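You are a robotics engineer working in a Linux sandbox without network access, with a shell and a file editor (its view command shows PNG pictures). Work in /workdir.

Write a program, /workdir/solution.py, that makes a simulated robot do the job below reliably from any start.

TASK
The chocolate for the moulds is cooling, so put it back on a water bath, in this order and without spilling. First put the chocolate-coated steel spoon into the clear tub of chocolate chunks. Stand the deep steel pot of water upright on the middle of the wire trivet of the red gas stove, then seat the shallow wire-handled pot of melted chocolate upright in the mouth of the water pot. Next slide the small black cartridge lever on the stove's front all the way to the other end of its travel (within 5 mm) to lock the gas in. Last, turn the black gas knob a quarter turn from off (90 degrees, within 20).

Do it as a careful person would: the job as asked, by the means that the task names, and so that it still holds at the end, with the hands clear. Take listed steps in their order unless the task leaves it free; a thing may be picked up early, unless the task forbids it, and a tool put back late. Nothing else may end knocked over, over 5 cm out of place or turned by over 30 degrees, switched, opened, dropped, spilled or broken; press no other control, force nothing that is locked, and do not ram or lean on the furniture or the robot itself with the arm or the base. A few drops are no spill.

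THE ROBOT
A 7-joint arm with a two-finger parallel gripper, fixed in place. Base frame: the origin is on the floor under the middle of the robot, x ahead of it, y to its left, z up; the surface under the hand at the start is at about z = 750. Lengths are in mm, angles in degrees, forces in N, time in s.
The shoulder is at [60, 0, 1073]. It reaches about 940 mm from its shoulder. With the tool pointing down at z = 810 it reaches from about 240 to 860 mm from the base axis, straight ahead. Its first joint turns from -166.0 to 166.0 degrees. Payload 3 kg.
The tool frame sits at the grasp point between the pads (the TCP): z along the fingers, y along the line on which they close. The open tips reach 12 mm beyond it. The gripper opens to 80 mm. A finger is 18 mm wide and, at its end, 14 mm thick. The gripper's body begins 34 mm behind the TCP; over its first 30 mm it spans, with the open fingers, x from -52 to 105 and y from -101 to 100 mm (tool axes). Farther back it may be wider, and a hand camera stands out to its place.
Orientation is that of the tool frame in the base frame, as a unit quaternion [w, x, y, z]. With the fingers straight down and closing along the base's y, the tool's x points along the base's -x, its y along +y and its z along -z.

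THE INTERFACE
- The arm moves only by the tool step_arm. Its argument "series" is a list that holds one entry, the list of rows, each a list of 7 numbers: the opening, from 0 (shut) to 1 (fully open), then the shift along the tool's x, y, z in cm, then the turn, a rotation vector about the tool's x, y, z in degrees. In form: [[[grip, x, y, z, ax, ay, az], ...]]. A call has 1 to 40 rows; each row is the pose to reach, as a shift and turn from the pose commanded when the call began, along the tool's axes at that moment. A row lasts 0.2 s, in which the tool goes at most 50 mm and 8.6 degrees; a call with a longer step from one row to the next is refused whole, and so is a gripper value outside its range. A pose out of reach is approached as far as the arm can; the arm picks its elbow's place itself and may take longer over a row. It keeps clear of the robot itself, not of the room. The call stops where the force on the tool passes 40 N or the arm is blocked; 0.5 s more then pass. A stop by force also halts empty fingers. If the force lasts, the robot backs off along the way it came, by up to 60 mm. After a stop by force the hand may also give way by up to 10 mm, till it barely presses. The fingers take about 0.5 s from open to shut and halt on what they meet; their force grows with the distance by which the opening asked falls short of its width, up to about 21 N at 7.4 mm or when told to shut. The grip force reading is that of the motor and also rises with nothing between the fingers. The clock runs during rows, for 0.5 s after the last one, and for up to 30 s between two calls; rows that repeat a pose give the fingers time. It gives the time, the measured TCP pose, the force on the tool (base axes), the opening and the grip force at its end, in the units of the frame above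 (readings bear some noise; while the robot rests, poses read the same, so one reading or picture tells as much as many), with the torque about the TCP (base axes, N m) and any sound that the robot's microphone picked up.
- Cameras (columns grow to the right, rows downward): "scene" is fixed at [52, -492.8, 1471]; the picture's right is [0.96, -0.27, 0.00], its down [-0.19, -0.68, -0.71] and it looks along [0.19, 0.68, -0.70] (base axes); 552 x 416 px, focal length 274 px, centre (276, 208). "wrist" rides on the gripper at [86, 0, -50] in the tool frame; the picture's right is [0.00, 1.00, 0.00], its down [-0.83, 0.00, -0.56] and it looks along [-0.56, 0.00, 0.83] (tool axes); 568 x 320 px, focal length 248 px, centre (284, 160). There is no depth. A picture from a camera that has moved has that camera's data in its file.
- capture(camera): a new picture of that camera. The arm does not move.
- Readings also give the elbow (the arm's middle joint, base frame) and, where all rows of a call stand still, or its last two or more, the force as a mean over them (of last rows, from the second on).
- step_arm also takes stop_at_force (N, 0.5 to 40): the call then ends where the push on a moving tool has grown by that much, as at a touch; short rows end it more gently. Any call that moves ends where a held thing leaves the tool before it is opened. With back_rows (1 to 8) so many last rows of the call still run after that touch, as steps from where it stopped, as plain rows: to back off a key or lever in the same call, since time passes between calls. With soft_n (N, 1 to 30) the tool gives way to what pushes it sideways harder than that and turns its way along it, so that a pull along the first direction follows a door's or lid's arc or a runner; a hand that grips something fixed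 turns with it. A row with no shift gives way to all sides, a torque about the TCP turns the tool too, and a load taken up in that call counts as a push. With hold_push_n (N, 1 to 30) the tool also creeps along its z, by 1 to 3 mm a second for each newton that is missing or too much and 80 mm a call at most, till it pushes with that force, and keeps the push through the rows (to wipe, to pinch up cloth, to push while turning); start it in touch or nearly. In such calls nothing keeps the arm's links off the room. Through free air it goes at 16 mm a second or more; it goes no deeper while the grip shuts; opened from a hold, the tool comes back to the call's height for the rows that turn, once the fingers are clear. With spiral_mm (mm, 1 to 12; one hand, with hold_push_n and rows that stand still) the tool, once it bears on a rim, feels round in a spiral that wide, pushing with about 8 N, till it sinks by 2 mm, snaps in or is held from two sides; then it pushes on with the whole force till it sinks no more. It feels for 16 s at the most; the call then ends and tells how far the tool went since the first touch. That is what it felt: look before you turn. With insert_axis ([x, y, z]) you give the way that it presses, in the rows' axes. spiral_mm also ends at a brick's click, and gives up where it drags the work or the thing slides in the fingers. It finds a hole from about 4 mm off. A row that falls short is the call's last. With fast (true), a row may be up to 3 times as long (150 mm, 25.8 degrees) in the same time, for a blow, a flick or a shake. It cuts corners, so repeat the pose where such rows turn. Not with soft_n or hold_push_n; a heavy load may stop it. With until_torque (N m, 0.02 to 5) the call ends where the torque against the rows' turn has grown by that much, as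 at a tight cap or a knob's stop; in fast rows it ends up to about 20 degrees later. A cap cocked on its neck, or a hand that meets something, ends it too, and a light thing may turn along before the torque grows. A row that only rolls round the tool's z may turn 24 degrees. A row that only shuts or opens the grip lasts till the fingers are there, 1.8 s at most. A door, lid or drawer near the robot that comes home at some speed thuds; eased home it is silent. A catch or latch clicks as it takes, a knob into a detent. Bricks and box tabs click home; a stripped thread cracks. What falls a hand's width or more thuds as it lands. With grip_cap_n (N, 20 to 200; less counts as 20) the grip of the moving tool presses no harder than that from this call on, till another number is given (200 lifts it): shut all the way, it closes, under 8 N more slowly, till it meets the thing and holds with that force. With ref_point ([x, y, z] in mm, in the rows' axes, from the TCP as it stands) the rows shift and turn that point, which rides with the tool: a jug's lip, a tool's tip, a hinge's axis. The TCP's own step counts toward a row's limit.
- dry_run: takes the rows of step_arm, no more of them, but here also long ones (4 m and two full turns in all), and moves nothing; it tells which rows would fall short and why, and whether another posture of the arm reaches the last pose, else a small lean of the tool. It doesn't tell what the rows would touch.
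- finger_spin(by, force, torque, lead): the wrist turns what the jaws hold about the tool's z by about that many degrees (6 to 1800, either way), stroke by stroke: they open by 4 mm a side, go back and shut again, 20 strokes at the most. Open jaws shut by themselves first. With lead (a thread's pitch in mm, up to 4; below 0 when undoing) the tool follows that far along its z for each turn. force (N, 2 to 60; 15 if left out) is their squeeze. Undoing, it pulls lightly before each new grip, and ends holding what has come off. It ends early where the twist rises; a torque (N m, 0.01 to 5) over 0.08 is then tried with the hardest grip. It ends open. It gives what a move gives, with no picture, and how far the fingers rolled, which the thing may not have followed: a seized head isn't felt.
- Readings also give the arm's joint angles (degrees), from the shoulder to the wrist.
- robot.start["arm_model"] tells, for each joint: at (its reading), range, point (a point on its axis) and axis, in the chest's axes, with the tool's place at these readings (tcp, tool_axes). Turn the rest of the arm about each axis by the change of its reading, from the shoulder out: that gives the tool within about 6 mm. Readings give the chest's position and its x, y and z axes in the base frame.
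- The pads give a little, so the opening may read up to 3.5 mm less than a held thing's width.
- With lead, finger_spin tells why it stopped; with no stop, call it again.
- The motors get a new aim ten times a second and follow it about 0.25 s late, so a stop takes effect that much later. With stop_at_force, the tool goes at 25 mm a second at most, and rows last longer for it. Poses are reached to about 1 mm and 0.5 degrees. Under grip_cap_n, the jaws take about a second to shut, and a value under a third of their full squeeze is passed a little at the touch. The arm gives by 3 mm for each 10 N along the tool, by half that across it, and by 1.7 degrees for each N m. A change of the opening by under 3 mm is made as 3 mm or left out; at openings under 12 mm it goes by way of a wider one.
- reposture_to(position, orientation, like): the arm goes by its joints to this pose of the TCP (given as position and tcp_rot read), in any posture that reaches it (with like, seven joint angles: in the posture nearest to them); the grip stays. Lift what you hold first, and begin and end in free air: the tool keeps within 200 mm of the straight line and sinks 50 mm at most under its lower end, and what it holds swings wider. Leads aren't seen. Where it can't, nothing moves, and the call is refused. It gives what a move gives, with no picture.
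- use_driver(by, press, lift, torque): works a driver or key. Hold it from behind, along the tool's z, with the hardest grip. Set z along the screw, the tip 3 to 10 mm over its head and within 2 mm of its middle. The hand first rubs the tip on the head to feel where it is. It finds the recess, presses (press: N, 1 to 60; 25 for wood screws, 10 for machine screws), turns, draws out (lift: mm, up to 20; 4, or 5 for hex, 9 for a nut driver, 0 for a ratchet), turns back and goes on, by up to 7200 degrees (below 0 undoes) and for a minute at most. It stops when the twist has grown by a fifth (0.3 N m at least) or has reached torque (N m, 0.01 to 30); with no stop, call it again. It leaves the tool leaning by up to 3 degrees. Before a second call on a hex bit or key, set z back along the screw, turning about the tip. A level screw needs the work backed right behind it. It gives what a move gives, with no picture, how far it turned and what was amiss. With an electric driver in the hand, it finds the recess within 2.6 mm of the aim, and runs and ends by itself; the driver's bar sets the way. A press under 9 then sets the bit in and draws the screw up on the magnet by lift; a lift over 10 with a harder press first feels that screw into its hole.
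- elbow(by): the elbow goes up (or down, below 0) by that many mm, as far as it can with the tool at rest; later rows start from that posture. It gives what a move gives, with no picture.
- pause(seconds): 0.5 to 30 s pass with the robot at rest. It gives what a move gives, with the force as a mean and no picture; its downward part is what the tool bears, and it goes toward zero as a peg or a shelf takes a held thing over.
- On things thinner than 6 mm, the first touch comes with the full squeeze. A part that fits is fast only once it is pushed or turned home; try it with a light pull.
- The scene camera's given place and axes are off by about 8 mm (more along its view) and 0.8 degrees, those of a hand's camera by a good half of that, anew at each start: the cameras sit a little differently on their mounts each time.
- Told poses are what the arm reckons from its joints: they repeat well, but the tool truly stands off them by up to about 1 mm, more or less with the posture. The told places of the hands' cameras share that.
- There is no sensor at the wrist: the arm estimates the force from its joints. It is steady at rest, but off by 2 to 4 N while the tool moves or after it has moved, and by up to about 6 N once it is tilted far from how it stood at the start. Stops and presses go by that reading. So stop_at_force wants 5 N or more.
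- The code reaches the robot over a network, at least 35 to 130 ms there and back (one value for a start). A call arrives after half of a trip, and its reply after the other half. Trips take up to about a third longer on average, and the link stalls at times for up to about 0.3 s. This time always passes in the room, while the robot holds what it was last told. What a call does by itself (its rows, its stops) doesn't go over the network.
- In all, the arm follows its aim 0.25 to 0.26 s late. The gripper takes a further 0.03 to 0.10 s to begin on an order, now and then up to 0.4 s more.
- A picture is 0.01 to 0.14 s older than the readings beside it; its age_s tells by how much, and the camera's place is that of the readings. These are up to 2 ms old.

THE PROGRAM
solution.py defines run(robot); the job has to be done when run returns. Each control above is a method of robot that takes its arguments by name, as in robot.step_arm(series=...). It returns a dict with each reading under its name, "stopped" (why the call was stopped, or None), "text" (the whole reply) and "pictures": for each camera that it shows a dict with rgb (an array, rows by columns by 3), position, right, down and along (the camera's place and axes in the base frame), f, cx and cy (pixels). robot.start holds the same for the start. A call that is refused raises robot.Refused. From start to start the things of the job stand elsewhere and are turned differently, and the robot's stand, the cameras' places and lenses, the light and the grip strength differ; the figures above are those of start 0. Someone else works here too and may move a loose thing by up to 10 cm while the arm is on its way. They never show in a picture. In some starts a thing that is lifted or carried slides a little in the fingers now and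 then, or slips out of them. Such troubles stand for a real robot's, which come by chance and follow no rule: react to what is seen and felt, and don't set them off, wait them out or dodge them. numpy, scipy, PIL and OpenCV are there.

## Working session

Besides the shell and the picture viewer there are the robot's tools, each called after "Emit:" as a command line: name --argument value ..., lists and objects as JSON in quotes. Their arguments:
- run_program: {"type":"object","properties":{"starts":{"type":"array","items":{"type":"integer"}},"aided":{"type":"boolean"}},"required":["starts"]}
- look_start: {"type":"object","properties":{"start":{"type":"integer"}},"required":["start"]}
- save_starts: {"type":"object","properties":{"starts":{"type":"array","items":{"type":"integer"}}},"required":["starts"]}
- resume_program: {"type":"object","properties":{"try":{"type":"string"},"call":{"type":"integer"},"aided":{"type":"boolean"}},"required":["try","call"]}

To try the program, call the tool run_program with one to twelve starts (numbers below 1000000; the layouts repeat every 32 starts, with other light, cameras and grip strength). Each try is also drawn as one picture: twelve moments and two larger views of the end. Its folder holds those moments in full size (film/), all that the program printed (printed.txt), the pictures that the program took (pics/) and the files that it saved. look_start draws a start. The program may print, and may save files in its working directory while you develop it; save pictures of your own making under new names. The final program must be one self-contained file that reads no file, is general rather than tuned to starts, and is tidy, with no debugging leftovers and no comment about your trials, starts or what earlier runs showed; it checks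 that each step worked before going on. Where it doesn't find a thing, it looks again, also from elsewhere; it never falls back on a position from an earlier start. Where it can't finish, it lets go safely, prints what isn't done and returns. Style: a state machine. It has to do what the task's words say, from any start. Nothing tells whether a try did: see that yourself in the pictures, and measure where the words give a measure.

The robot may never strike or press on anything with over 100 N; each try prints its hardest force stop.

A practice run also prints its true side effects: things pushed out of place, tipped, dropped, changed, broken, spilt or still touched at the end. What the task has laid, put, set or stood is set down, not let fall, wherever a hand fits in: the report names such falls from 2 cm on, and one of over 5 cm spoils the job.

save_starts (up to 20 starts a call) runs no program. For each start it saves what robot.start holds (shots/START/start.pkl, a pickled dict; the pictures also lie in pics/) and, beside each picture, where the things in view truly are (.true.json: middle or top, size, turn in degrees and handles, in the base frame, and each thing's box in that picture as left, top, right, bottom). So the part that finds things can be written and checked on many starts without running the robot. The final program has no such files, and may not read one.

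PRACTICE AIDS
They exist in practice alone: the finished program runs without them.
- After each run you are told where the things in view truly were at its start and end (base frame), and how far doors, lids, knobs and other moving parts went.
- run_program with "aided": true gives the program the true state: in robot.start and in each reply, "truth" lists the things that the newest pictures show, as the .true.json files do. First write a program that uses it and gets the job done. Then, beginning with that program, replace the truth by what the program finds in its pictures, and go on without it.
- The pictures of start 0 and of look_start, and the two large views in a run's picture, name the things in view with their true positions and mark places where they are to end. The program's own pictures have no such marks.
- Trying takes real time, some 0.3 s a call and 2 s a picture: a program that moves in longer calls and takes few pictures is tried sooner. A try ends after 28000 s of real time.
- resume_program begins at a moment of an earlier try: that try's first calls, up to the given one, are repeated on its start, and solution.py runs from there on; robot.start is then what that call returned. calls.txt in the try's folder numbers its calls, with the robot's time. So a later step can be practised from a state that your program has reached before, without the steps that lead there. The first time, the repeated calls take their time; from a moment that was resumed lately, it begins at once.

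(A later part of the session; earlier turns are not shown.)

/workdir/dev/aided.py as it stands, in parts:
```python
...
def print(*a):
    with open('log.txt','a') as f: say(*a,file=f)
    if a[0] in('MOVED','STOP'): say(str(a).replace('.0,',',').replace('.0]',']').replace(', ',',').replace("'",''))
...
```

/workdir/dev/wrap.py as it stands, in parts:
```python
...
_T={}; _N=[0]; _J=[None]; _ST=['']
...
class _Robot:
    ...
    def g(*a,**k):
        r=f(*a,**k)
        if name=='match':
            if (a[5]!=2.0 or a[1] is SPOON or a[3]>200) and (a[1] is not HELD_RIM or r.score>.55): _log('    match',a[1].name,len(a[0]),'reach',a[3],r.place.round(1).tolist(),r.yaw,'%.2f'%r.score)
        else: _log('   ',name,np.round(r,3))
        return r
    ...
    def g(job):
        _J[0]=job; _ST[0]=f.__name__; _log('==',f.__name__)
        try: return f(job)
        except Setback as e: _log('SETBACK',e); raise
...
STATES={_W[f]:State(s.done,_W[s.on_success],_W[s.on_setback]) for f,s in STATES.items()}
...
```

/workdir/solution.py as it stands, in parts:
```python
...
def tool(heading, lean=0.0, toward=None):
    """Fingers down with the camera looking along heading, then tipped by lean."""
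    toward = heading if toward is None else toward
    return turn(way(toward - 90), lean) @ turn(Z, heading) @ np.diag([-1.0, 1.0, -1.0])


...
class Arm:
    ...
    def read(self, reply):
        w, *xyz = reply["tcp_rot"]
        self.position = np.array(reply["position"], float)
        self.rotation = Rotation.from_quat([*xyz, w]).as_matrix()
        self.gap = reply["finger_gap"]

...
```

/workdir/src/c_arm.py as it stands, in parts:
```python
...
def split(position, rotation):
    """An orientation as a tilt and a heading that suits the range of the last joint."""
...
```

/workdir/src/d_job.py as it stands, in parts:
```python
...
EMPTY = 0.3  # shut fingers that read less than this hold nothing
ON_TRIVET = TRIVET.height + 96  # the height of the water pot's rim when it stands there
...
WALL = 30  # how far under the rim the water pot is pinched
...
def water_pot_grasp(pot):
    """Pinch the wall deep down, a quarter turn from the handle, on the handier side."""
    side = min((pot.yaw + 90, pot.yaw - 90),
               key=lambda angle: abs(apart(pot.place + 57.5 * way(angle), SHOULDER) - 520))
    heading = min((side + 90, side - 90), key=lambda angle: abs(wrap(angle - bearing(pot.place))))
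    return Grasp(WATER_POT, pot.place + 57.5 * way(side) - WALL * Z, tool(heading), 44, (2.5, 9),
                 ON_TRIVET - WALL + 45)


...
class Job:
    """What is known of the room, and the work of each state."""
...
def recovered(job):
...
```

```bash
cd /workdir && awk '/TRIAL/{f=1} f' runs/059_start6424/log.txt | cut -c1-230 | head -75
```

```text
TRIAL 9
== take_melting_pot
  step 16  t 121.0 [616.1,383.8,1016.7] f [-2.5,0.4,-1.8] gap 80.0 0.1 knob 0.0 q [20,37,18,72,-4,86,25]  
  step 2  t 122.0 [617,384.1,971.4] f [-1.4,0.8,0] gap 80.0 0.0 knob 0.0 q [20,40,18,75,-5,82,25]  
  pic 33
  step 11  t 125.0 [620.6,378,971.3] f [-0.2,1.6,-0.1] gap 80.0 0.1 knob 0.0 q [20,40,23,75,-19,83,-12]  
  pic 34
    match melting pot 2 reach 8 [627,386,806] 169.5 0.54
  step 29  t 132.4 [548.1,401.2,904.6] f [-0.3,0.9,1.6] gap 80.0 0.1 knob 0.0 q [19,25,25,118,-73,39,-69]  
  pic 35
    match melting pot 1 reach 45 [626,386,806] 170.0 0.53
  step 3  t 134.1 [546.6,399.4,869.2] f [-0.3,1.2,1.6] gap 62.0 0.0 knob 0.0 q [22,30,24,114,-72,47,-75]  
  step 22 8 t 139.1 [547.4,400.7,804.7] f [-0.1,1.2,2.2] gap 62.0 0.1 knob 0.0 q [24,39,23,111,-79,46,-68]  
  step 5  t 141.0 [547.7,400,805.1] f [0.1,1.4,0.9] gap 35.3 29.8 knob 0.0 q [24,39,23,111,-79,46,-68]  
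  step 8  t 143.2 [547.5,400.5,834.6] f [-0.2,0.7,-1.6] gap 35.3 30.2 knob 0.0 q [23,35,24,112,-77,47,-71]  ([587,394,814],-99,3)
  step 19  t 147.7 [546.5,399.9,1045.3] f [-0.6,2.2,0] gap 35.3 30.4 knob 0.0 q [17,12,31,113,-53,55,-95]  ([586,393,1025],-99,3)
== seat_melting_pot
  step 29  t 154.1 [740.4,45.9,1045] f [1.1,0.4,-0.6] gap 35.3 30.2 knob 0.0 q [-6,15,13,112,-48,32,-107]  ([777,28,1025],-120,9)
  pic 36
    match melting pot's rim 1 reach 16 [804.6,6.1,1054.6] 149.5 0.60
    match melting pot's rim 1 reach 16 [806.6,10.1,1052.6] 149.5 0.59
    match melting pot's rim 1 reach 16 [806.6,10.1,1050.6] 149.5 0.63
    match melting pot's rim 1 reach 16 [805.6,10.1,1048.6] 149.5 0.66
    match melting pot's rim 1 reach 16 [810.6,9.1,1046.6] 149.5 0.65
    match melting pot's rim 1 reach 16 [810.6,10.1,1044.6] 149.5 0.68
    match melting pot's rim 1 reach 16 [810.6,9.1,1042.6] 149.5 0.61
    match melting pot's rim 1 reach 16 [802.6,9.1,1040.6] 149.5 0.61
    match melting pot's rim 1 reach 16 [802.6,10.1,1038.6] 149.5 0.61
    match melting pot's rim 1 reach 16 [802.6,10.1,1036.6] 149.5 0.59
    match melting pot's rim 1 reach 16 [801.6,10.1,1034.6] 149.5 0.56
    match melting pot's rim 1 reach 16 [817.6,20.1,1032.6] 149.5 0.55
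    match melting pot's rim 1 reach 16 [816.6,21.1,1030.6] 149.5 0.55
    match melting pot's rim 1 reach 16 [814.6,21.1,1026.6] 149.5 0.56
  step 2  t 155.3 [739.7,40.9,1045.7] f [-0.2,2.4,-1.1] gap 35.3 30.0 knob 0.0 q [-7,14,13,112,-48,32,-108]  ([776,23,1025],-120,9)
  step 30 6 t 161.4 [739.9,41.6,970.5] f [-0.1,2.5,-0.5] gap 35.3 29.4 knob 0.0 q [-4,21,9,113,-58,26,-97] stopped in row 27: the force on the tool changed by as much as was ask ([776,24,950],-120,9)
  step 5  t 163.2 [740.7,40.9,970.7] f [-0.3,1.5,1.3] gap 62.3 0.1 knob 0.0 q [-5,21,9,113,-58,26,-98]  ([777,22,947],-119,1)
  step 9  t 165.7 [740,41.2,1035.4] f [0.2,1.6,0.5] gap 62.3 0.0 knob 0.0 q [-7,15,12,112,-49,31,-107]  
== spot_melting_pot
  step 21  t 170.5 [754.3,30.7,1082.1] f [-0.4,1.8,0] gap 80.0 0.2 knob 0.0 q [-5,19,10,96,-16,53,-51]  
  step 21  t 175.4 [769.9,21.1,1129.6] f [-1.2,0.7,-0.6] gap 80.0 0.2 knob 0.0 q [0,35,1,59,1,90,23]  
  pic 37
  step 11  t 178.3 [769.5,-11.9,1128.7] f [-0.9,0.7,-1] gap 80.0 0.0 knob 0.0 q [-4,34,6,60,-5,90,-21]  
  pic 38
    match melting pot 2 reach 8 [859,0,969] 153.5 0.42
  step 5  t 180.8 [766.7,5.3,1129.9] f [-1.5,0.5,-0.5] gap 80.0 0.0 knob 0.0 q [-2,34,3,61,-2,89,1]  
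  pic 39
    match melting pot 3 reach 8 [859,0,969] 153.5 0.42
== check_melting_pot
SETBACK the melting pot does not sit where the water pot's mouth was
  step 5  t 183.4 [766.7,5.1,1129.5] f [-2,0.6,-0.4] gap 80.0 0.2 knob 0.0 q [-2,34,3,61,-2,89,1]  
  step 6  t 185.2 [757,4.2,1169.2] f [-0.7,0.1,-0.7] gap 80.0 0.0 knob 0.0 q [-2,33,3,57,-2,94,1]  
  repo t 188.7 [350,0.2,1150.4] [0,-50,0,150,0,81,0] 
== park_melting_pot
  step 16  t 192.5 [798.4,25.5,1120.3] f [-1,1.1,-0.2] gap 80.0 0.0 knob 0.0 q [0,35,3,62,-3,80,25]  
  pic 40
  step 11  t 195.5 [798.6,-24.4,1122.2] f [-0.3,-0.2,-0.8] gap 80.0 0.1 knob 0.0 q [-8,35,9,62,-4,80,-22]  
  pic 41
    match melting pot 2 reach 8 [859,0,969] 154.0 0.40
  step 32  t 203.5 [786.1,35.1,1067.3] f [0.2,0.8,1.5] gap 80.0 0.1 knob 0.0 q [-12,20,17,102,-44,33,-118]  
  pic 42
    match melting pot 1 reach 45 [859,0,969] 153.5 0.45
  step 3  t 205.1 [787.7,35.4,1032.4] f [-0.9,1.7,1.1] gap 62.0 0.0 knob 0.0 q [-10,23,15,103,-49,31,-113]  
MOVED steel water pot [857,-20,912] 174.0 -> [920,-50,917] 166.0
MOVED melting pot [823,17,947] -116.0 -> [886,-10,948] -126.0
  step 22 8 t 210.4 [788,35.9,966.5] f [4.5,1.7,0.9] gap 62.3 0.8 knob 0.0 q [-7,29,11,103,-57,25,-105] stopped in row 22: the force on the tool passed its limit at 40 N (the 
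MOVED steel water pot [920,-50,917] 166.0 -> [912,-62,917] 166.0
MOVED melting pot [886,-10,948] -126.0 -> [877,-23,948] -125.0
  step 5  t 212.2 [786.4,36.8,967.3] f [0.1,3.5,3.4] gap 27.0 29.5 knob 0.0 q [-7,28,11,104,-57,26,-105]  
SETBACK the fingers missed the melting pot
  step 5  t 214.1 [786.6,36.4,967.1] f [-0.6,2.9,3.1] gap 47.1 0.8 knob 0.0 q [-7,28,11,104,-56,26,-106]  
MOVED steel water pot [909,-52,912] 170.0 -> [884,-50,912] 164.0
MOVED melting pot [882,-14,952] -124.0 -> [855,-6,963] -128.0
  step 6  t 216.1 [765.7,46.2,998.3] f [1.5,0.8,-1.1] gap 46.8 0.0 knob 0.0 q [-8,23,13,108,-53,28,-108]  
MOVED melting pot [855,-6,963] -128.0 -> [854,-6,1032] -129.0
  step 3  t 217.3 [765.3,46.7,1069.5] f [1.5,1.3,-2.6] gap 46.8 0.1 knob 0.0 q [-10,17,17,106,-44,33,-117]  
```

```bash
cd /workdir && cat tmp/par.py; cat mk.sh; cat > dev/e19.py <<'EOF'

def run(robot):
    job=Job(_Robot(robot)); _J[0]=job; S={f.__name__:f for f in STATES}; out=open('trials.txt','w')
    def upto(state,end,allowed):
        while state.__name__!=end:
            try: state(job); state=STATES[state].on_success
            except Setback as e:
                print('   ',state.__name__,e,file=out,flush=True); allowed-=1
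                if allowed<0: return False
                recovered(job); state=STATES[state].on_setback
        return True
    def tell(x): print(x,[(_T[n]['centre'],_T[n]['tilt']) for n in('steel water pot','melting pot','wire trivet')],file=out,flush=True)
    S['survey'](job)
    if not upto(S['take_water_pot'],'lock_cartridge',2): return
    tell('seated')
    for k in range(2):
        if not upto(S['park_melting_pot'],'take_melting_pot',0): return tell('park failed')
        tell('parked')
        if not upto(S['take_melting_pot'],'lock_cartridge',0): return tell('seat failed')
        tell('seated')
EOF
./mk.sh src/*.py dev/wrap.py dev/e19.py
```

```text
ROLLS=[9,-9,12,-12]
#!/bin/bash
cat "$@" > /workdir/solution.py
```

Emit:
run_program --starts '[6424,6525]' --aided true

```text
start 6424: the program ran to its end; ended at 396 s after 179 calls; force stops 0; side effects: spilled 3 ml or g; melting pot was dropped, not set down; something was spilt; melting pot was let fall 9 cm into its place; picture: runs/060_start6424/film.png
truly, at the start (base frame, mm): dessert spoon middle [628.0, 99.0, 764.0], turned -89.0 degrees; chocolate chunk tub middle [844.0, 346.0, 794.0], turned -84.0 degrees; steel water pot middle [408.0, -195.0, 797.0], turned -107.0 degrees; stove trivet top [806.0, 1.0, 865.0], turned -90.0 degrees; melting pot middle [588.0, 393.0, 784.0], turned -100.0 degrees; water bath top [390.0, -190.0, 790.0], turned -85.0 degrees; cartridge lever middle [669.0, -163.0, 818.0], slid to 0.0 (shut 0.0, open 34.0); gas knob middle [669.0, -107.0, 798.0], turned to 0.0 degrees (shut 0.0, open 170.0)
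truly, at the end (base frame, mm): dessert spoon middle [628.0, 99.0, 764.0], turned -89.0 degrees; chocolate chunk tub middle [844.0, 346.0, 794.0], turned -84.0 degrees; steel water pot middle [807.0, -14.0, 912.0], turned 173.0 degrees; melting pot middle [653.0, 500.0, 786.0], turned -146.0 degrees; gas knob middle [669.0, -107.0, 798.0], turned to 0.0 degrees (shut 0.0, open 170.0); glossy mould middle [621.0, 563.0, 753.0], turned -83.0 degrees; filled mould middle [727.0, 334.0, 753.0], turned 4.0 degrees; filled mould middle [589.0, 225.0, 753.0], turned 2.0 degrees; pointed chocolate chunk middle [801.0, 357.0, 834.0], turned -85.0 degrees; chocolate slab middle [814.0, 352.0, 816.0], turned -85.0 degrees; chocolate wedge middle [835.0, 395.0, 815.0], turned -85.0 degrees; chocolate slab middle [820.0, 344.0, 791.0], turned -85.0 degrees; chocolate slab middle [839.0, 379.0, 766.0], turned -84.0 degrees; long chocolate shard middle [864.0, 327.0, 822.0], turned -82.0 degrees; gold pouch middle [547.0, 674.0, 750.0], its own corners [[490.0, 727.0, 747.0], [476.0, 643.0, 750.0], [604.0, 620.0, 750.0], [618.0, 705.0, 750.0]], 100% lying open; gold pouch middle [552.0, 676.0, 750.0], its own corners [[500.0, 734.0, 747.0], [478.0, 651.0, 750.0], [604.0, 618.0, 750.0], [626.0, 701.0, 750.0]], 100% lying open
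truly, parts that move: cartridge lever slides from 0 (shut) to 34 (open) mm: 0 at the start, 0 to 0 on the way, 0 at the end; gas knob turns from 0 (shut) to 170 (open) degrees: 0 at the start, 0 to 0 on the way, 0 at the end; cartridge cover turns from 0 (shut) to 100 (open) degrees: -0 at the start, -0 to -0 on the way, -0 at the end

start 6525: the program ran to its end; ended at 427 s after 192 calls; force stops 0; side effects: none; picture: runs/060_start6525/film.png
truly, at the start (base frame, mm): dessert spoon middle [628.0, -201.0, 764.0], turned -89.0 degrees; chocolate chunk tub middle [844.0, 45.0, 794.0], turned -85.0 degrees; steel water pot middle [331.0, -393.0, 797.0], turned 46.0 degrees; stove trivet top [806.0, -299.0, 865.0], turned -90.0 degrees; melting pot middle [588.0, 92.0, 784.0], turned -100.0 degrees; water bath top [344.0, -406.0, 790.0], turned 68.0 degrees; cartridge lever middle [669.0, -463.0, 818.0], slid to 0.0 (shut 0.0, open 34.0); gas knob middle [669.0, -407.0, 798.0], turned to 0.0 degrees (shut 0.0, open 170.0)
truly, at the end (base frame, mm): dessert spoon middle [628.0, -201.0, 764.0], turned -89.0 degrees; chocolate chunk tub middle [844.0, 45.0, 794.0], turned -85.0 degrees; steel water pot middle [817.0, -279.0, 912.0], turned -22.0 degrees; melting pot middle [776.0, -278.0, 946.0], turned -120.0 degrees; water bath top [810.0, -297.0, 905.0], turned 0.0 degrees; gas knob middle [669.0, -407.0, 798.0], turned to 0.0 degrees (shut 0.0, open 170.0); wire trivet middle [812.0, -291.0, 853.0], turned -90.0 degrees; portable gas stove middle [810.0, -328.0, 806.0], turned -91.0 degrees; cartridge cover middle [816.0, -460.0, 832.0], turned to -0.0 degrees (shut 0.0, open 100.0); gas cartridge middle [824.0, -448.0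, 802.0], turned -91.0 degrees; chopping board middle [608.0, -375.0, 754.0], turned -93.0 degrees
truly, parts that move: cartridge lever slides from 0 (shut) to 34 (open) mm: 0 at the start, 0 to 0 on the way, 0 at the end; gas knob turns from 0 (shut) to 170 (open) degrees: 0 at the start, 0 to 0 on the way, 0 at the end; cartridge cover turns from 0 (shut) to 100 (open) degrees: -0 at the start, -0 to -0 on the way, -0 at the end
```

```bash
cd /workdir && cat runs/060_start6424/trials.txt runs/060_start6525/trials.txt; awk '/== take_melting_pot/{f=1} f' runs/060_start6424/log.txt | grep -v "match\|pic " | cut -c1-200 | grep -n "==\|(\[\|SETB\|MOVED" | tail -60
```

```text
seated [([807.0, -14.0, 912.0], 0), ([774.0, 24.0, 947.0], 1), ([812.0, 9.0, 853.0], 0)]
parked [([807.0, -14.0, 912.0], 0), ([589.0, 393.0, 784.0], 0), ([812.0, 9.0, 853.0], 0)]
seated [([807.0, -14.0, 912.0], 0), ([776.0, 25.0, 947.0], 1), ([812.0, 9.0, 853.0], 0)]
parked [([807.0, -14.0, 912.0], 0), ([607.0, 388.0, 784.0], 7), ([812.0, 9.0, 853.0], 0)]
    take_melting_pot a move was stopped: stopped in row 10: the held thing left the tool; the commanded pose is now the measured one
seat failed [([807.0, -14.0, 912.0], 0), ([663.0, 499.0, 791.0], 7), ([812.0, 9.0, 853.0], 0)]
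seated [([817.0, -280.0, 912.0], 0), ([777.0, -277.0, 946.0], 0), ([812.0, -291.0, 853.0], 0)]
parked [([817.0, -280.0, 912.0], 0), ([591.0, 92.0, 784.0], 3), ([812.0, -291.0, 853.0], 0)]
seated [([817.0, -280.0, 912.0], 0), ([777.0, -278.0, 946.0], 0), ([812.0, -291.0, 853.0], 0)]
parked [([817.0, -279.0, 912.0], 0), ([590.0, 93.0, 784.0], 2), ([812.0, -291.0, 853.0], 0)]
seated [([817.0, -279.0, 912.0], 0), ([776.0, -278.0, 946.0], 1), ([812.0, -291.0, 853.0], 0)]
1:== take_melting_pot
9:  step 8  t 139.7 [546.9,398.2,833.8] f [-0.4,1.5,-1] gap 35.6 30.0 knob 0.0 q [20,33,23,115,-83,38,-61]  ([587,392,814],-100,2)
10:  step 19  t 144.1 [545.4,398.9,1045.4] f [-0.6,1.5,-1.5] gap 35.6 30.1 knob 0.0 q [13,9,32,118,-53,44,-90]  ([585,393,1025],-100,3)
11:== seat_melting_pot
12:  step 29  t 150.5 [740,45.4,1044.3] f [0,1.3,-1.7] gap 35.0 30.0 knob 0.0 q [-8,15,14,112,-48,32,-108]  ([777,26,1020],-120,4)
13:  step 2  t 151.7 [736.9,43.9,1044.4] f [-1,2,-1.6] gap 35.0 29.9 knob 0.0 q [-8,14,14,113,-48,31,-108]  ([774,24,1020],-120,5)
14:  step 30 6 t 157.9 [737.7,44.1,972.3] f [0.6,0.8,0] gap 35.0 29.7 knob 0.0 q [-5,21,10,113,-59,26,-97] stopped in row 28: the force on the tool changed by as much as was ask ([775,24,948],-120,5)
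15:  step 5  t 159.8 [737.7,44.4,972] f [0.7,0.7,2.3] gap 62.0 0.1 knob 0.0 q [-5,21,10,113,-59,26,-97]  ([774,24,947],-119,0)
17:== spot_melting_pot
21:== check_melting_pot
22:== park_melting_pot
29:  step 8  t 199.9 [738.5,44.9,997.5] f [0.7,1.4,-1.2] gap 35.6 30.3 knob 0.0 q [-6,18,11,113,-54,28,-102]  ([775,25,976],-119,2)
30:  step 5  t 201.5 [738.4,44.9,1044.8] f [-0.3,1,-1.4] gap 35.6 30.4 knob 0.0 q [-7,14,13,113,-48,32,-108]  ([774,25,1024],-119,2)
31:  step 29  t 207.9 [545.5,398.5,1043.5] f [-0.7,0.7,-1.6] gap 35.0 28.9 knob 0.0 q [16,9,29,119,-53,43,-89]  ([588,393,1017],-99,1)
32:  step 40 6 t 218.4 [546.3,399.5,810.2] f [0.9,0.7,1.5] gap 35.0 28.3 knob 0.0 q [22,36,21,114,-87,38,-57] stopped in row 39: the force on the tool changed by as much as was ask ([589,393,785],-99,1)
33:  step 5  t 220.2 [546.6,398.5,809.7] f [0,0.1,0.6] gap 62.0 0.0 knob 0.0 q [22,36,21,114,-87,38,-57]  ([589,394,784],-99,0)
35:== check_water_pot
40:== take_melting_pot
48:  step 8  t 264.6 [546.7,398.9,834.2] f [0.1,0.7,-1.4] gap 35.6 29.3 knob 0.0 q [21,33,22,116,-84,37,-61]  ([587,393,814],-99,3)
49:  step 19  t 269.0 [546.9,399.1,1044.8] f [-0.8,1.5,-1.8] gap 35.6 30.7 knob 0.0 q [15,9,30,119,-53,42,-90]  ([587,393,1025],-99,3)
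50:== seat_melting_pot
51:  step 29  t 275.4 [740.3,44.7,1044.5] f [0.2,1.8,-1.9] gap 35.3 29.8 knob 0.0 q [-6,15,12,112,-48,31,-109]  ([778,24,1021],-119,0)
52:  step 2  t 276.6 [738.8,45.1,1045] f [0.6,1.3,-1.9] gap 35.3 29.9 knob 0.0 q [-6,14,12,113,-48,31,-108]  ([776,24,1021],-120,1)
53:  step 30 6 t 282.8 [738.9,45.5,970.9] f [0.9,0.3,1.3] gap 35.3 29.8 knob 0.0 q [-6,21,11,113,-60,27,-96] stopped in row 28: the force on the tool changed by as much as was ask ([776,25,947],-120,1)
54:  step 5  t 284.7 [738.8,45.5,971] f [1,0,1.7] gap 62.3 0.1 knob 0.0 q [-6,21,11,113,-59,27,-96]  ([776,25,947],-120,0)
56:== spot_melting_pot
60:== check_melting_pot
61:== park_melting_pot
68:  step 8  t 324.7 [739.6,45.4,997.2] f [-0.1,1.4,-1.1] gap 34.7 28.1 knob 0.0 q [-6,19,12,113,-54,29,-102]  ([779,22,975],-120,2)
69:  step 5  t 326.3 [739.4,46.1,1045.6] f [0.3,1,-2] gap 34.1 27.0 knob 0.0 q [-7,14,14,112,-48,32,-108]  ([783,21,1022],-120,1)
70:  step 29  t 332.7 [546.2,399,1044.3] f [0.7,0.6,-1.3] gap 34.1 26.5 knob 0.0 q [15,9,30,118,-52,43,-90]  ([596,391,1020],-100,1)
71:  step 40 6 t 343.7 [547.4,398.9,797.6] f [0.3,0.2,1.9] gap 33.8 26.1 knob 0.0 q [22,38,21,113,-88,38,-57] stopped in row 40: the force on the tool changed by as much as was ask ([602,390,782],-100,15
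72:  step 5  t 345.5 [548,398.2,796.6] f [-0.6,1.3,1] gap 61.7 0.0 knob 0.0 q [22,38,21,113,-88,38,-56]  ([607,388,784],-100,7)
74:== check_water_pot
79:== take_melting_pot
88:  step 8  t 393.2 [562.8,395.5,833.6] f [0.3,0.3,-1.6] gap 34.7 30.0 knob 0.0 q [20,34,22,113,-83,38,-62]  ([605,389,808],-102,6)
89:  step 19  t 395.7 [562.1,396.6,944.5] f [0.1,0.8,0.5] gap 0.0 23.7 knob 0.0 q [17,21,27,117,-68,40,-76] stopped in row 10: the held thing left the tool; the commanded pose is ([663,499,791],-146,7)
90:SETBACK a move was stopped: stopped in row 10: the held thing left the tool; the commanded pose is now the measured one
```

```bash
cd /workdir && python3 - <<'EOF'
import glob,re,collections
for st in ('stand_water_pot','seat_melting_pot'):
    mins=[]
    for f in sorted(glob.glob('runs/*/log.txt')):
        cur=None;g=[]
        for l in open(f):
            if l.startswith('=='):
                if cur==st and g: mins.append((min(g),f.split('/')[1]))
                cur=l.split()[1]; g=[]
            m=re.search(r'gap ([\d.]+)',l)
            if m and cur==st: g.append(float(m.group(1)))
    mins.sort(); print(st,len(mins),mins[:10],mins[-3:])
EOF
cat src/b_vision.py
```

```text
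stand_water_pot 39 [(3.1, '017_start2045'), (3.5, '041_start5515'), (3.6, '023_start2044'), (3.7, '060_start6424'), (3.8, '028_start3001'), (4.0, '039_start5717'), (4.0, '059_start6424'), (4.2, '017_start2043'), (4.3, '017_start2027'), (4.3, '017_start2042')] [(4.5, '045_start5010'), (4.5, '060_start6525'), (4.6, '028_start3003')]
seat_melting_pot 41 [(33.7, '028_start2045'), (34.1, '023_start3008'), (34.2, '017_start2043'), (34.6, '023_start2044'), (34.7, '023_start3001'), (34.7, '028_start3001'), (34.8, '060_start6525'), (34.9, '048_start7838'), (35.0, '023_start3007'), (35.0, '041_start5515')] [(35.7, '041_start4000'), (35.8, '017_start2027'), (35.8, '023_start2026')]


# ------------------------------------------------- maps of a flattened picture

def edges(rgb):
    """Edge normals with doubled angles; their length is near 1 on any clear edge."""
    field = (slopes(rgb, 0.8) ** 2).mean(2)
    return field / (cv2.dilate(abs(field), np.ones((3, 3))) + 0.025 ** 2)


def faint_edges(rgb, floor=0.025):
    """Like edges, but averaged over a few cells, so that only steady directions count."""
    squares = slopes(rgb, 0.7) ** 2
    real, imag, power = (cv2.GaussianBlur(part.mean(2), (0, 0), 0.8)
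                         for part in (squares.real, squares.imag, abs(squares)))
    return (real + 1j * imag) / (cv2.dilate(power, np.ones((3, 3))) + floor ** 2)


def bold_edges(rgb):
    return faint_edges(rgb, 0.08)


def slopes(rgb, blur):
    tone = cv2.GaussianBlur(np.log(rgb + 25), (0, 0), blur)
    return np.gradient(tone, axis=1) + 1j * np.gradient(tone, axis=0)


def brightness(rgb, blur):
    return cv2.GaussianBlur(np.log(np.float32(rgb).mean(2) + 20), (0, 0), blur)


def slim(rgb):
    """Near 1 on narrow things that differ from what lies round them."""
    tone = np.clip(100 * np.log(rgb / 25 + 1), 0, 255).astype(np.uint8)
    change = ((tone.astype(np.float32) - cv2.medianBlur(tone, 15)) ** 2).sum(2)
    return change / (change + 45 ** 2)


def brown(rgb):
    r, g, b = cv2.split(cv2.blur(rgb, (3, 3)))
    return (r < 145) & (r > 1.06 * g) & (r < 1.5 * g) & (g > 1.06 * b) & (r < 2.1 * b + 10)


def grey(rgb):
    r, _, b = cv2.split(cv2.blur(rgb, (3, 3)))
    return (r < b + 8) & (b < 1.4 * r + 8)


def red(rgb):
    r, g, b = cv2.split(cv2.blur(rgb, (3, 3)))
    return (r > 1.8 * g) & (r > 1.5 * b) & (b > 0.85 * g)


# ------------------------------------------------------------------ shapes
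# Points in a thing's own plane are complex numbers.

Cue = namedtuple("Cue", "field points weights order")
Found = namedtuple("Found", "place yaw score")


class Shape:
    """The cues of a thing, the verdict that joins their scores, and the score that is enough."""

    def __init__(self, name, height, enough, yaws, cues, verdict=None, cell=1.0):
        self.name, self.height, self.enough, self.yaws = name, height, enough, yaws
        self.cues, self.verdict, self.cell = cues, verdict or outlined, cell


def path(*corners):
    """Points about 1 mm apart on the line through the corners."""
    corners = np.array(corners, complex)
    along = np.r_[0, np.cumsum(abs(np.diff(corners)))]
    return np.interp(np.linspace(0, along[-1], int(along[-1]) + 2), along, corners)


def ring(radius, half=180):
    """A circle, or its arc within half degrees of the x axis."""
    return radius * np.exp(1j * np.radians(np.linspace(-half, half, int(radius * half / 28.6))))


def rounded_box(half, radius):
    arc = np.exp(0.5j * np.pi * np.linspace(0, 1, 12))
    quarter = half - radius * (1 + 1j) + radius * arc
    side = np.r_[quarter, -quarter[::-1].conj()]
    return path(*side, *-side, side[0])


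def mirrored(*lines):
    return [*lines, *(line.conj() for line in lines)]


def wires(*lines):
    """Both edges of 3.4 mm wires along these lines."""
    return [line + side * np.gradient(line) / abs(np.gradient(line))
            for line in lines for side in (1.7j, -1.7j)]


def outline(*lines, field=edges, slant=0.0):
    """A cue: edges run along these lines.  With slant, oblique stretches weigh more."""
    tangents = np.concatenate([np.gradient(line) for line in lines])
    normals = -(tangents / abs(tangents)) ** 2
    return Cue(field, np.concatenate(lines), normals - slant * normals.conj(), 2)


def patch(field, *lines):
    """A cue: the map is set under these lines."""
    return Cue(field, np.concatenate(lines), 1, 0)


def outlined(border, colour=1):
    return border * np.minimum(2 * colour, 1)


def tablike(left, right, end, steel):
    return np.sqrt(np.maximum(left, 0) * np.maximum(right, 0)) * (1 + end) * (1 + 2 * steel) / 6


def spoonlike(handle, bowl, narrow, narrow_beside, coated, brown_beside):
    """A slim handle and an oval bowl of chocolate, and not the border of a mould."""
    form = np.cbrt(np.prod(np.maximum([handle, bowl, narrow - narrow_beside], 0), axis=0))
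    return form * np.minimum(1.3 * coated, 1) * (1 - 0.6 * brown_beside)


ANY_YAW = range(-180, 180, 4)
BOWL = path(-26.5, -25 + 6j, -21 + 11.5j, -14 + 16j, -4 + 18.5j, 6 + 17.5j, 16 + 13.5j, 24 + 7j, 28)
SPOON = Shape("spoon", TABLE + 16, 0.22, range(-180, 180, 3), [
    outline(*mirrored(path(-80 + 4.5j, -72 + 5j, -45 + 4j, -15 + 2.3j, 5 + 1.6j, 31 + 2j)),
            field=bold_edges),
    outline(*mirrored(60 + BOWL), field=faint_edges, slant=0.67),
    patch(slim, *mirrored(path(-82 + 2j, -72 + 4j, -45 + 3j, -15 + 1.5j, 5 + 1j, 31 + 1j))),
    patch(slim, *mirrored(path(-82 + 13j, 25 + 9j), path(-92, -104))),
    patch(brown, *mirrored(60 + 0.7 * BOWL)),
    patch(brown, *mirrored(path(-80 + 14j, 10 + 10j)))], spoonlike, cell=2.0)
TUB = Shape("tub", TABLE + 87, 0.3, range(0, 180, 4), [
    outline(rounded_box(94.5 + 69j, 27), rounded_box(89.5 + 63j, 22)),
    patch(brown, ring(25))])
WATER_POT = Shape("water pot", TABLE + 94, 0.33, [0], [
    outline(ring(64.3), ring(56.5)), patch(grey, ring(40))])
STRAP = Shape("water pot's handle", TABLE + 85, 0.0, ANY_YAW, [
    outline(path(70 + 7j, 84 + 7j)), outline(path(70 - 7j, 84 - 7j)),
    outline(path(86 + 5j, 86 - 5j)), patch(grey, path(72, 82))], tablike)
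MELTING_POT = Shape("melting pot", TABLE + 56, 0.26, ANY_YAW, [
    outline(ring(64.5), ring(52.5),
            *wires(*mirrored(path(66 + 16j, 122 + 12.5j, 160 + 13j), path(-66 + 14j, -90 + 14j)))),
    patch(brown, ring(40))])
HELD_RIM = Shape("melting pot's rim", TABLE + 56, 0.4, ANY_YAW, [
    outline(ring(53.5, 110), ring(55, 110), field=faint_edges)])
TRIVET = Shape("trivet", TABLE + 113, 0.28, [0], [
    outline(*wires(ring(20), ring(56), ring(104.5)))])
STOVE = Shape("stove", TABLE + 84, 0.28, range(-60, 61, 3), [  # x points to its back
    outline(path(-127 + 156j, -127 - 156j, 127 - 156j, 127 + 156j, -127 + 156j),
            path(-127 - 89j, 127 - 89j), path(-108 + 115j, -108 - 72j), -79 - 125j + ring(9)),
    patch(red, path(-100 - 105j, 110 - 105j), path(-110 + 142j, 110 + 142j))])
PANEL = Shape("control panel", TABLE + 48, 0.35, [0], [  # from the front, about the knob's axis
    outline(path(-51 - 34j, -39.5 + 33j), path(-30 + 38j, 68 + 38j), path(74 + 30j, 74 - 34j),
            path(-50 - 34j, 72 - 34j), path(53.3 + 22j, 53.3 - 19j), path(58.3 + 22j, 58.3 - 19j))],
    cell=0.5)


# ------------------------------------------------------------------ vision

def project(picture, points):
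    """Pixel indices of points that are given in the camera's own axes."""
    depth = np.maximum(points[..., 2:], 1.0)
    pixels = points[..., :2] / depth * picture["f"] + [picture["cx"], picture["cy"]] - 0.5
    return pixels.astype(np.float32)


def sample(image, pixels):
    return cv2.remap(image, np.atleast_2d(pixels[..., 0]), np.atleast_2d(pixels[..., 1]),
                     cv2.INTER_LINEAR)


class Mount:
    """The wrist camera's true place and colour cast, told by its view of the open fingers."""

    PAD_EDGES = (  # from, to, and the way to the brighter side
        ((9, 48.6, 8), (9, 48.7, -5), (0, 1, 0)), ((8, 47.6, -6), (-8, 48.1, -5.4), (0, 1, 0)),
        ((9, 47.5, 9.1), (9, 41.5, 9.1), (0, 0, 1)), ((-9, 47, -5.4), (-9, 41.5, -5.4), (-1, 0, 0)))

    def __init__(self, pictures):
        self.picture = pictures[0]
        mean = np.mean([picture["rgb"] for picture in pictures], 0).astype(np.float32)
        soft, sharp, fits = brightness(mean, 2), brightness(mean, 1), []
        for depth in range(-21, 22, 2):
            shifts = np.mgrid[-14:15, -14:15, depth:depth + 1].reshape(3, -1, 1).transpose(1, 2, 0)
            rough = shifts[self.contrast(soft, shifts).argmax(), 0]
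            simplex = rough + np.r_[[[0, 0, 0]], np.eye(3)]
            fits.append(minimize(lambda shift: -self.contrast(sharp, shift)[0], rough,
                                 method="Nelder-Mead", options={"initial_simplex": simplex}))
        fit = min(fits, key=lambda fit: fit.fun)
        self.shift, self.quality = fit.x, -fit.fun
        plates = np.array([(9, y, z) for y in (-51, 51) for z in range(-4, 8)])
        white = sample(mean, self.pixels(plates, self.shift))[0].mean(0)
        self.gain = np.float32(white.mean() / white * [0.93, 1.02, 1.05] * 90 / mean[:220].mean())

    def pixels(self, points, shift):
        return project(self.picture, (points - CAMERA) @ CAMERA_AXES.T - shift)

    def contrast(self, image, shift, gap=80, sides=(1, -1)):
        """How clearly the edges of the pads on these sides show."""
        edge = np.concatenate([np.linspace(a, b, 12) for a, b, _ in self.PAD_EDGES])
        outward = np.repeat([0.5 * np.array(side) for _, _, side in self.PAD_EDGES], 12, 0)
        edge += (gap / 2 - 40) * Y
        light, dark = (np.concatenate([line * [1, side, 1] for side in sides])
                       for line in (edge + outward, edge - outward))
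        step = sample(image, self.pixels(light, shift)) - sample(image, self.pixels(dark, shift))
        return np.tanh(step).mean(-1)

    def shows_finger(self, picture, gap, side):
        return self.contrast(brightness(picture["rgb"], 1), self.shift, gap, [side])[0] > 0.08

    def free(self, gap):
        """A mask of the pixels that the fingers leave free."""
        mask = np.ones(self.picture["rgb"].shape[:2], np.float32)
        for side in (1, -1):
            for block in (((-1, 11), (15, 11), (-1, -7), (15, -7)),
                          ((6, -5), (17, -5), (16, -36), (30, -36))):
                corners = [(x, side * (gap / 2 + y), z) for x in (-11, 11) for y, z in block]
                outline = self.pixels(np.array(corners), self.shift).astype(np.int32)
                cv2.fillConvexPoly(mask, cv2.convexHull(outline), 0)
        return mask


class View:
    """A wrist picture, corrected for the camera's mount."""

    def __init__(self, picture, gap, mount):
        self.picture = picture
        self.axes = np.array([picture["right"], picture["down"], picture["along"]])
        self.eye = picture["position"] + mount.shift @ self.axes
        self.rgb = picture["rgb"] * mount.gain
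        self.free = mount.free(gap)

    def colours(self, points):
        """The colours seen at points of the room, and which of the points are in sight."""
        pixels = project(self.picture, (points - self.eye) @ self.axes.T)
        return sample(self.rgb, pixels), sample(self.free, pixels) > 0.99


def correlate(field, points, weights, margin):
    """The mean of field times weights at the points, for every shift within the margin."""
    stencil = np.zeros((2 * margin + 1,) * 2, np.complex64)
    cells = tuple(np.round(part).astype(int) + margin for part in (points.imag, points.real))
    np.add.at(stencil, cells, weights / len(points))
    parts = (np.real, np.imag) if np.iscomplexobj(field) else (np.real,)
    return sum(cv2.matchTemplate(np.float32(part(field)), np.float32(part(stencil)), cv2.TM_CCORR)
               for part in parts)


def match(views, shape, origin, reach, yaws, cell, plane=(X, Y)):
    """The best pose of the shape within reach of the origin, on a grid with this cell."""
    margin = int(max(abs(cue.points).max() for cue in shape.cues) / cell) + 2
    span = int(reach / cell) + margin
    steps = np.arange(-span, span + 1) * cell
    grid = origin + steps[None, :, None] * plane[0] + steps[:, None, None] * plane[1]
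    maps, count = {cue.field: 0 for cue in shape.cues}, 0
    for view in views:
        rgb, seen = view.colours(grid)
        seen = cv2.erode(seen.astype(np.uint8), np.ones((5, 5)))
        maps, count = {field: maps[field] + seen * field(rgb) for field in maps}, count + seen
    maps = {field: maps[field] / np.maximum(count, 1) for field in maps}
    best = Found(origin, 0.0, 0.0)
    for yaw in yaws:
        spin = np.exp(1j * np.radians(yaw))
        score = shape.verdict(*(
            correlate(maps[field], points * spin / cell, weights * spin ** order, margin)
            for field, points, weights, order in shape.cues))
        row, column = np.unravel_index(score.argmax(), score.shape)
        if score[row, column] > best.score:
            best = Found(grid[row + margin, column + margin], float(yaw), score[row, column])
    return best


def refine(views, shape, guess, reach):
    """The best pose on the shape's own grid that is turned much as the guess."""
    yaws = guess.yaw + (np.arange(-4, 4.1, 0.5) if len(shape.yaws) > 1 else np.zeros(1))
    return match(views, shape, guess.place, reach, yaws, shape.cell)


def find(views, shape, near, reach):
    """Search roughly, then finely.  None if nothing fits at about the height of near."""
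    found = refine(views, shape, match(views, shape, near, reach, shape.yaws, 2.0), 8)
    fits = (refine(views, shape, found._replace(place=found.place + up * Z), 4) for up in (-4, 4))
    if found.score >= shape.enough or any(fit.score >= shape.enough for fit in fits):
        return found
    return None


def change(before, after, points):
    """The share of these points that look otherwise in a second view from the same pose."""
    (old, old_seen), (new, new_seen) = before.colours(points), after.colours(points)
    seen = old_seen & new_seen
    ratio = cv2.GaussianBlur(np.log((new + 25) / (old + 25)).mean(2), (0, 0), 1.5)[seen]
    return np.mean(abs(ratio - np.median(ratio)) > 0.2) if seen.any() else 0.0


class Panel(namedtuple("Panel", "view axis back right")):
    """A view of the stove's controls, with the place of the knob's axis and the stove's axes."""

    def point(self, right, up, out=0.0):
        origin = self.axis - out * self.back
        return origin + np.multiply.outer(right, self.right) + np.multiply.outer(up, Z)

    def locked(self):
        """The lever is down if its red slot shows at the top and is hidden at the bottom."""
        slot_ends = np.array([np.arange(15, 22), np.arange(-18, -11)])
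        rgb = self.view.colours(self.point(56, slot_ends))[0]
        top, bottom = ((rgb[..., 0] - rgb[..., 1]) / (rgb.sum(2) + 10)).mean(1)
        return top > 0.3 > bottom

    def knob_angle(self):
        """How far the white mark on the knob's ridge is turned from OFF."""
        angles = np.arange(-90, 270, 3)
        marks = -np.exp(-1j * np.radians(angles))[:, None] * path(11, 17)
        rgb = self.view.colours(self.point(marks.real, marks.imag, 24.5))[0]
        return angles[rgb.min(2).mean(1).argmax()]
```

```bash
cd /workdir && grep -l "SETBACK.*water pot" runs/*/log.txt | head -20; echo; awk '/== stand_water_pot/{f=1} /== check_water_pot/{f=0} f' runs/017_start2045/log.txt | cut -c1-200; python3 - <<'EOF'
import glob,re
out=[]
for f in sorted(glob.glob('/workdir/runs/*/log.txt')):
    cur=None;g=[]
    for l in open(f):
        if l.startswith('=='):
            if cur=='take_water_pot' and g: out.append((f.split('/')[3],g))
            cur=l.split()[1]; g=[]
        m=re.search(r'gap ([\d.]+)',l)
        if m and cur=='take_water_pot' and float(m.group(1))<20: g.append(float(m.group(1)))
for n,g in out:
    if min(g)<4.1 or max(g)>5.5: print(n,g)
print(len(out))
EOF
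```

```text
runs/017_start2044/log.txt
runs/028_start2042/log.txt
runs/059_start6424/log.txt

== stand_water_pot
  step 39  t 211.5 [761.4,-274.2,976.1] f [-1.6,0.6,-5.3] gap 3.4 q [-21,40,0,74,0,62,90]  ([816,-277,942],-14,2)
  step 2  t 212.5 [761.2,-277.3,979.3] f [-1,1.3,-5.5] gap 3.4 q [-21,40,0,74,0,62,90]  ([816,-280,945],-14,2)
  step 17 6 t 215.8 [761.4,-276.3,948.2] f [-2.4,0.5,-2.9] gap 3.1 q [-21,42,0,76,0,58,90] stopped in row 13: the force on the tool changed by as much as was ask ([816,-280,913],-12,2)
  step 5  t 217.6 [761.6,-276.4,948.3] f [-2,0.8,-0.4] gap 44.2 q [-21,42,0,75,0,59,90]  ([816,-280,912],-12,0)
  step 9  t 220.0 [761.8,-276.4,1013.3] f [-0.2,0.8,-1.7] gap 44.2 q [-21,39,-1,71,1,66,90]  
017_start2042 [4.9, 4.3, 0.0, 0.0]
017_start2045 [5.1, 4.4, 0.0, 0.0]
017_start2045 [4.8, 4.4, 0.0, 0.0]
028_start2042 [4.9, 4.3, 9.3, 4.9, 4.9, 4.6]
060_start6424 [5.0, 4.3, 4.3, 4.3, 4.3, 4.3, 4.3, 4.3, 4.3, 4.3, 4.3, 4.3, 4.3, 4.3, 4.3, 4.0, 4.0]
43
```

```bash
cd /workdir && python3 - <<'EOF'
p='src/d_job.py'; s=open(p).read()
a="""tool(heading), 44, (2.5, 9),
                 ON_TRIVET - WALL + 45)"""
b="""tool(heading), 44, (EMPTY, 9),
                 ON_TRIVET - WALL + 45)"""
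assert a in s; open(p,'w').write(s.replace(a,b))
EOF
./mk.sh src/*.py; awk 'length>100{print FILENAME": "FNR": "length}' solution.py; python3 -c "import ast;ast.parse(open('solution.py').read())"; python3 -m pyflakes solution.py 2>&1 | head; md5sum solution.py; cp solution.py tmp/solution_v4.py; rm -rf tmp/src_v4; cp -r src tmp/src_v4
```

```text
python3.13: No module named pyflakes
c9e67954b24849008088f8c640ef7daf  solution.py
```

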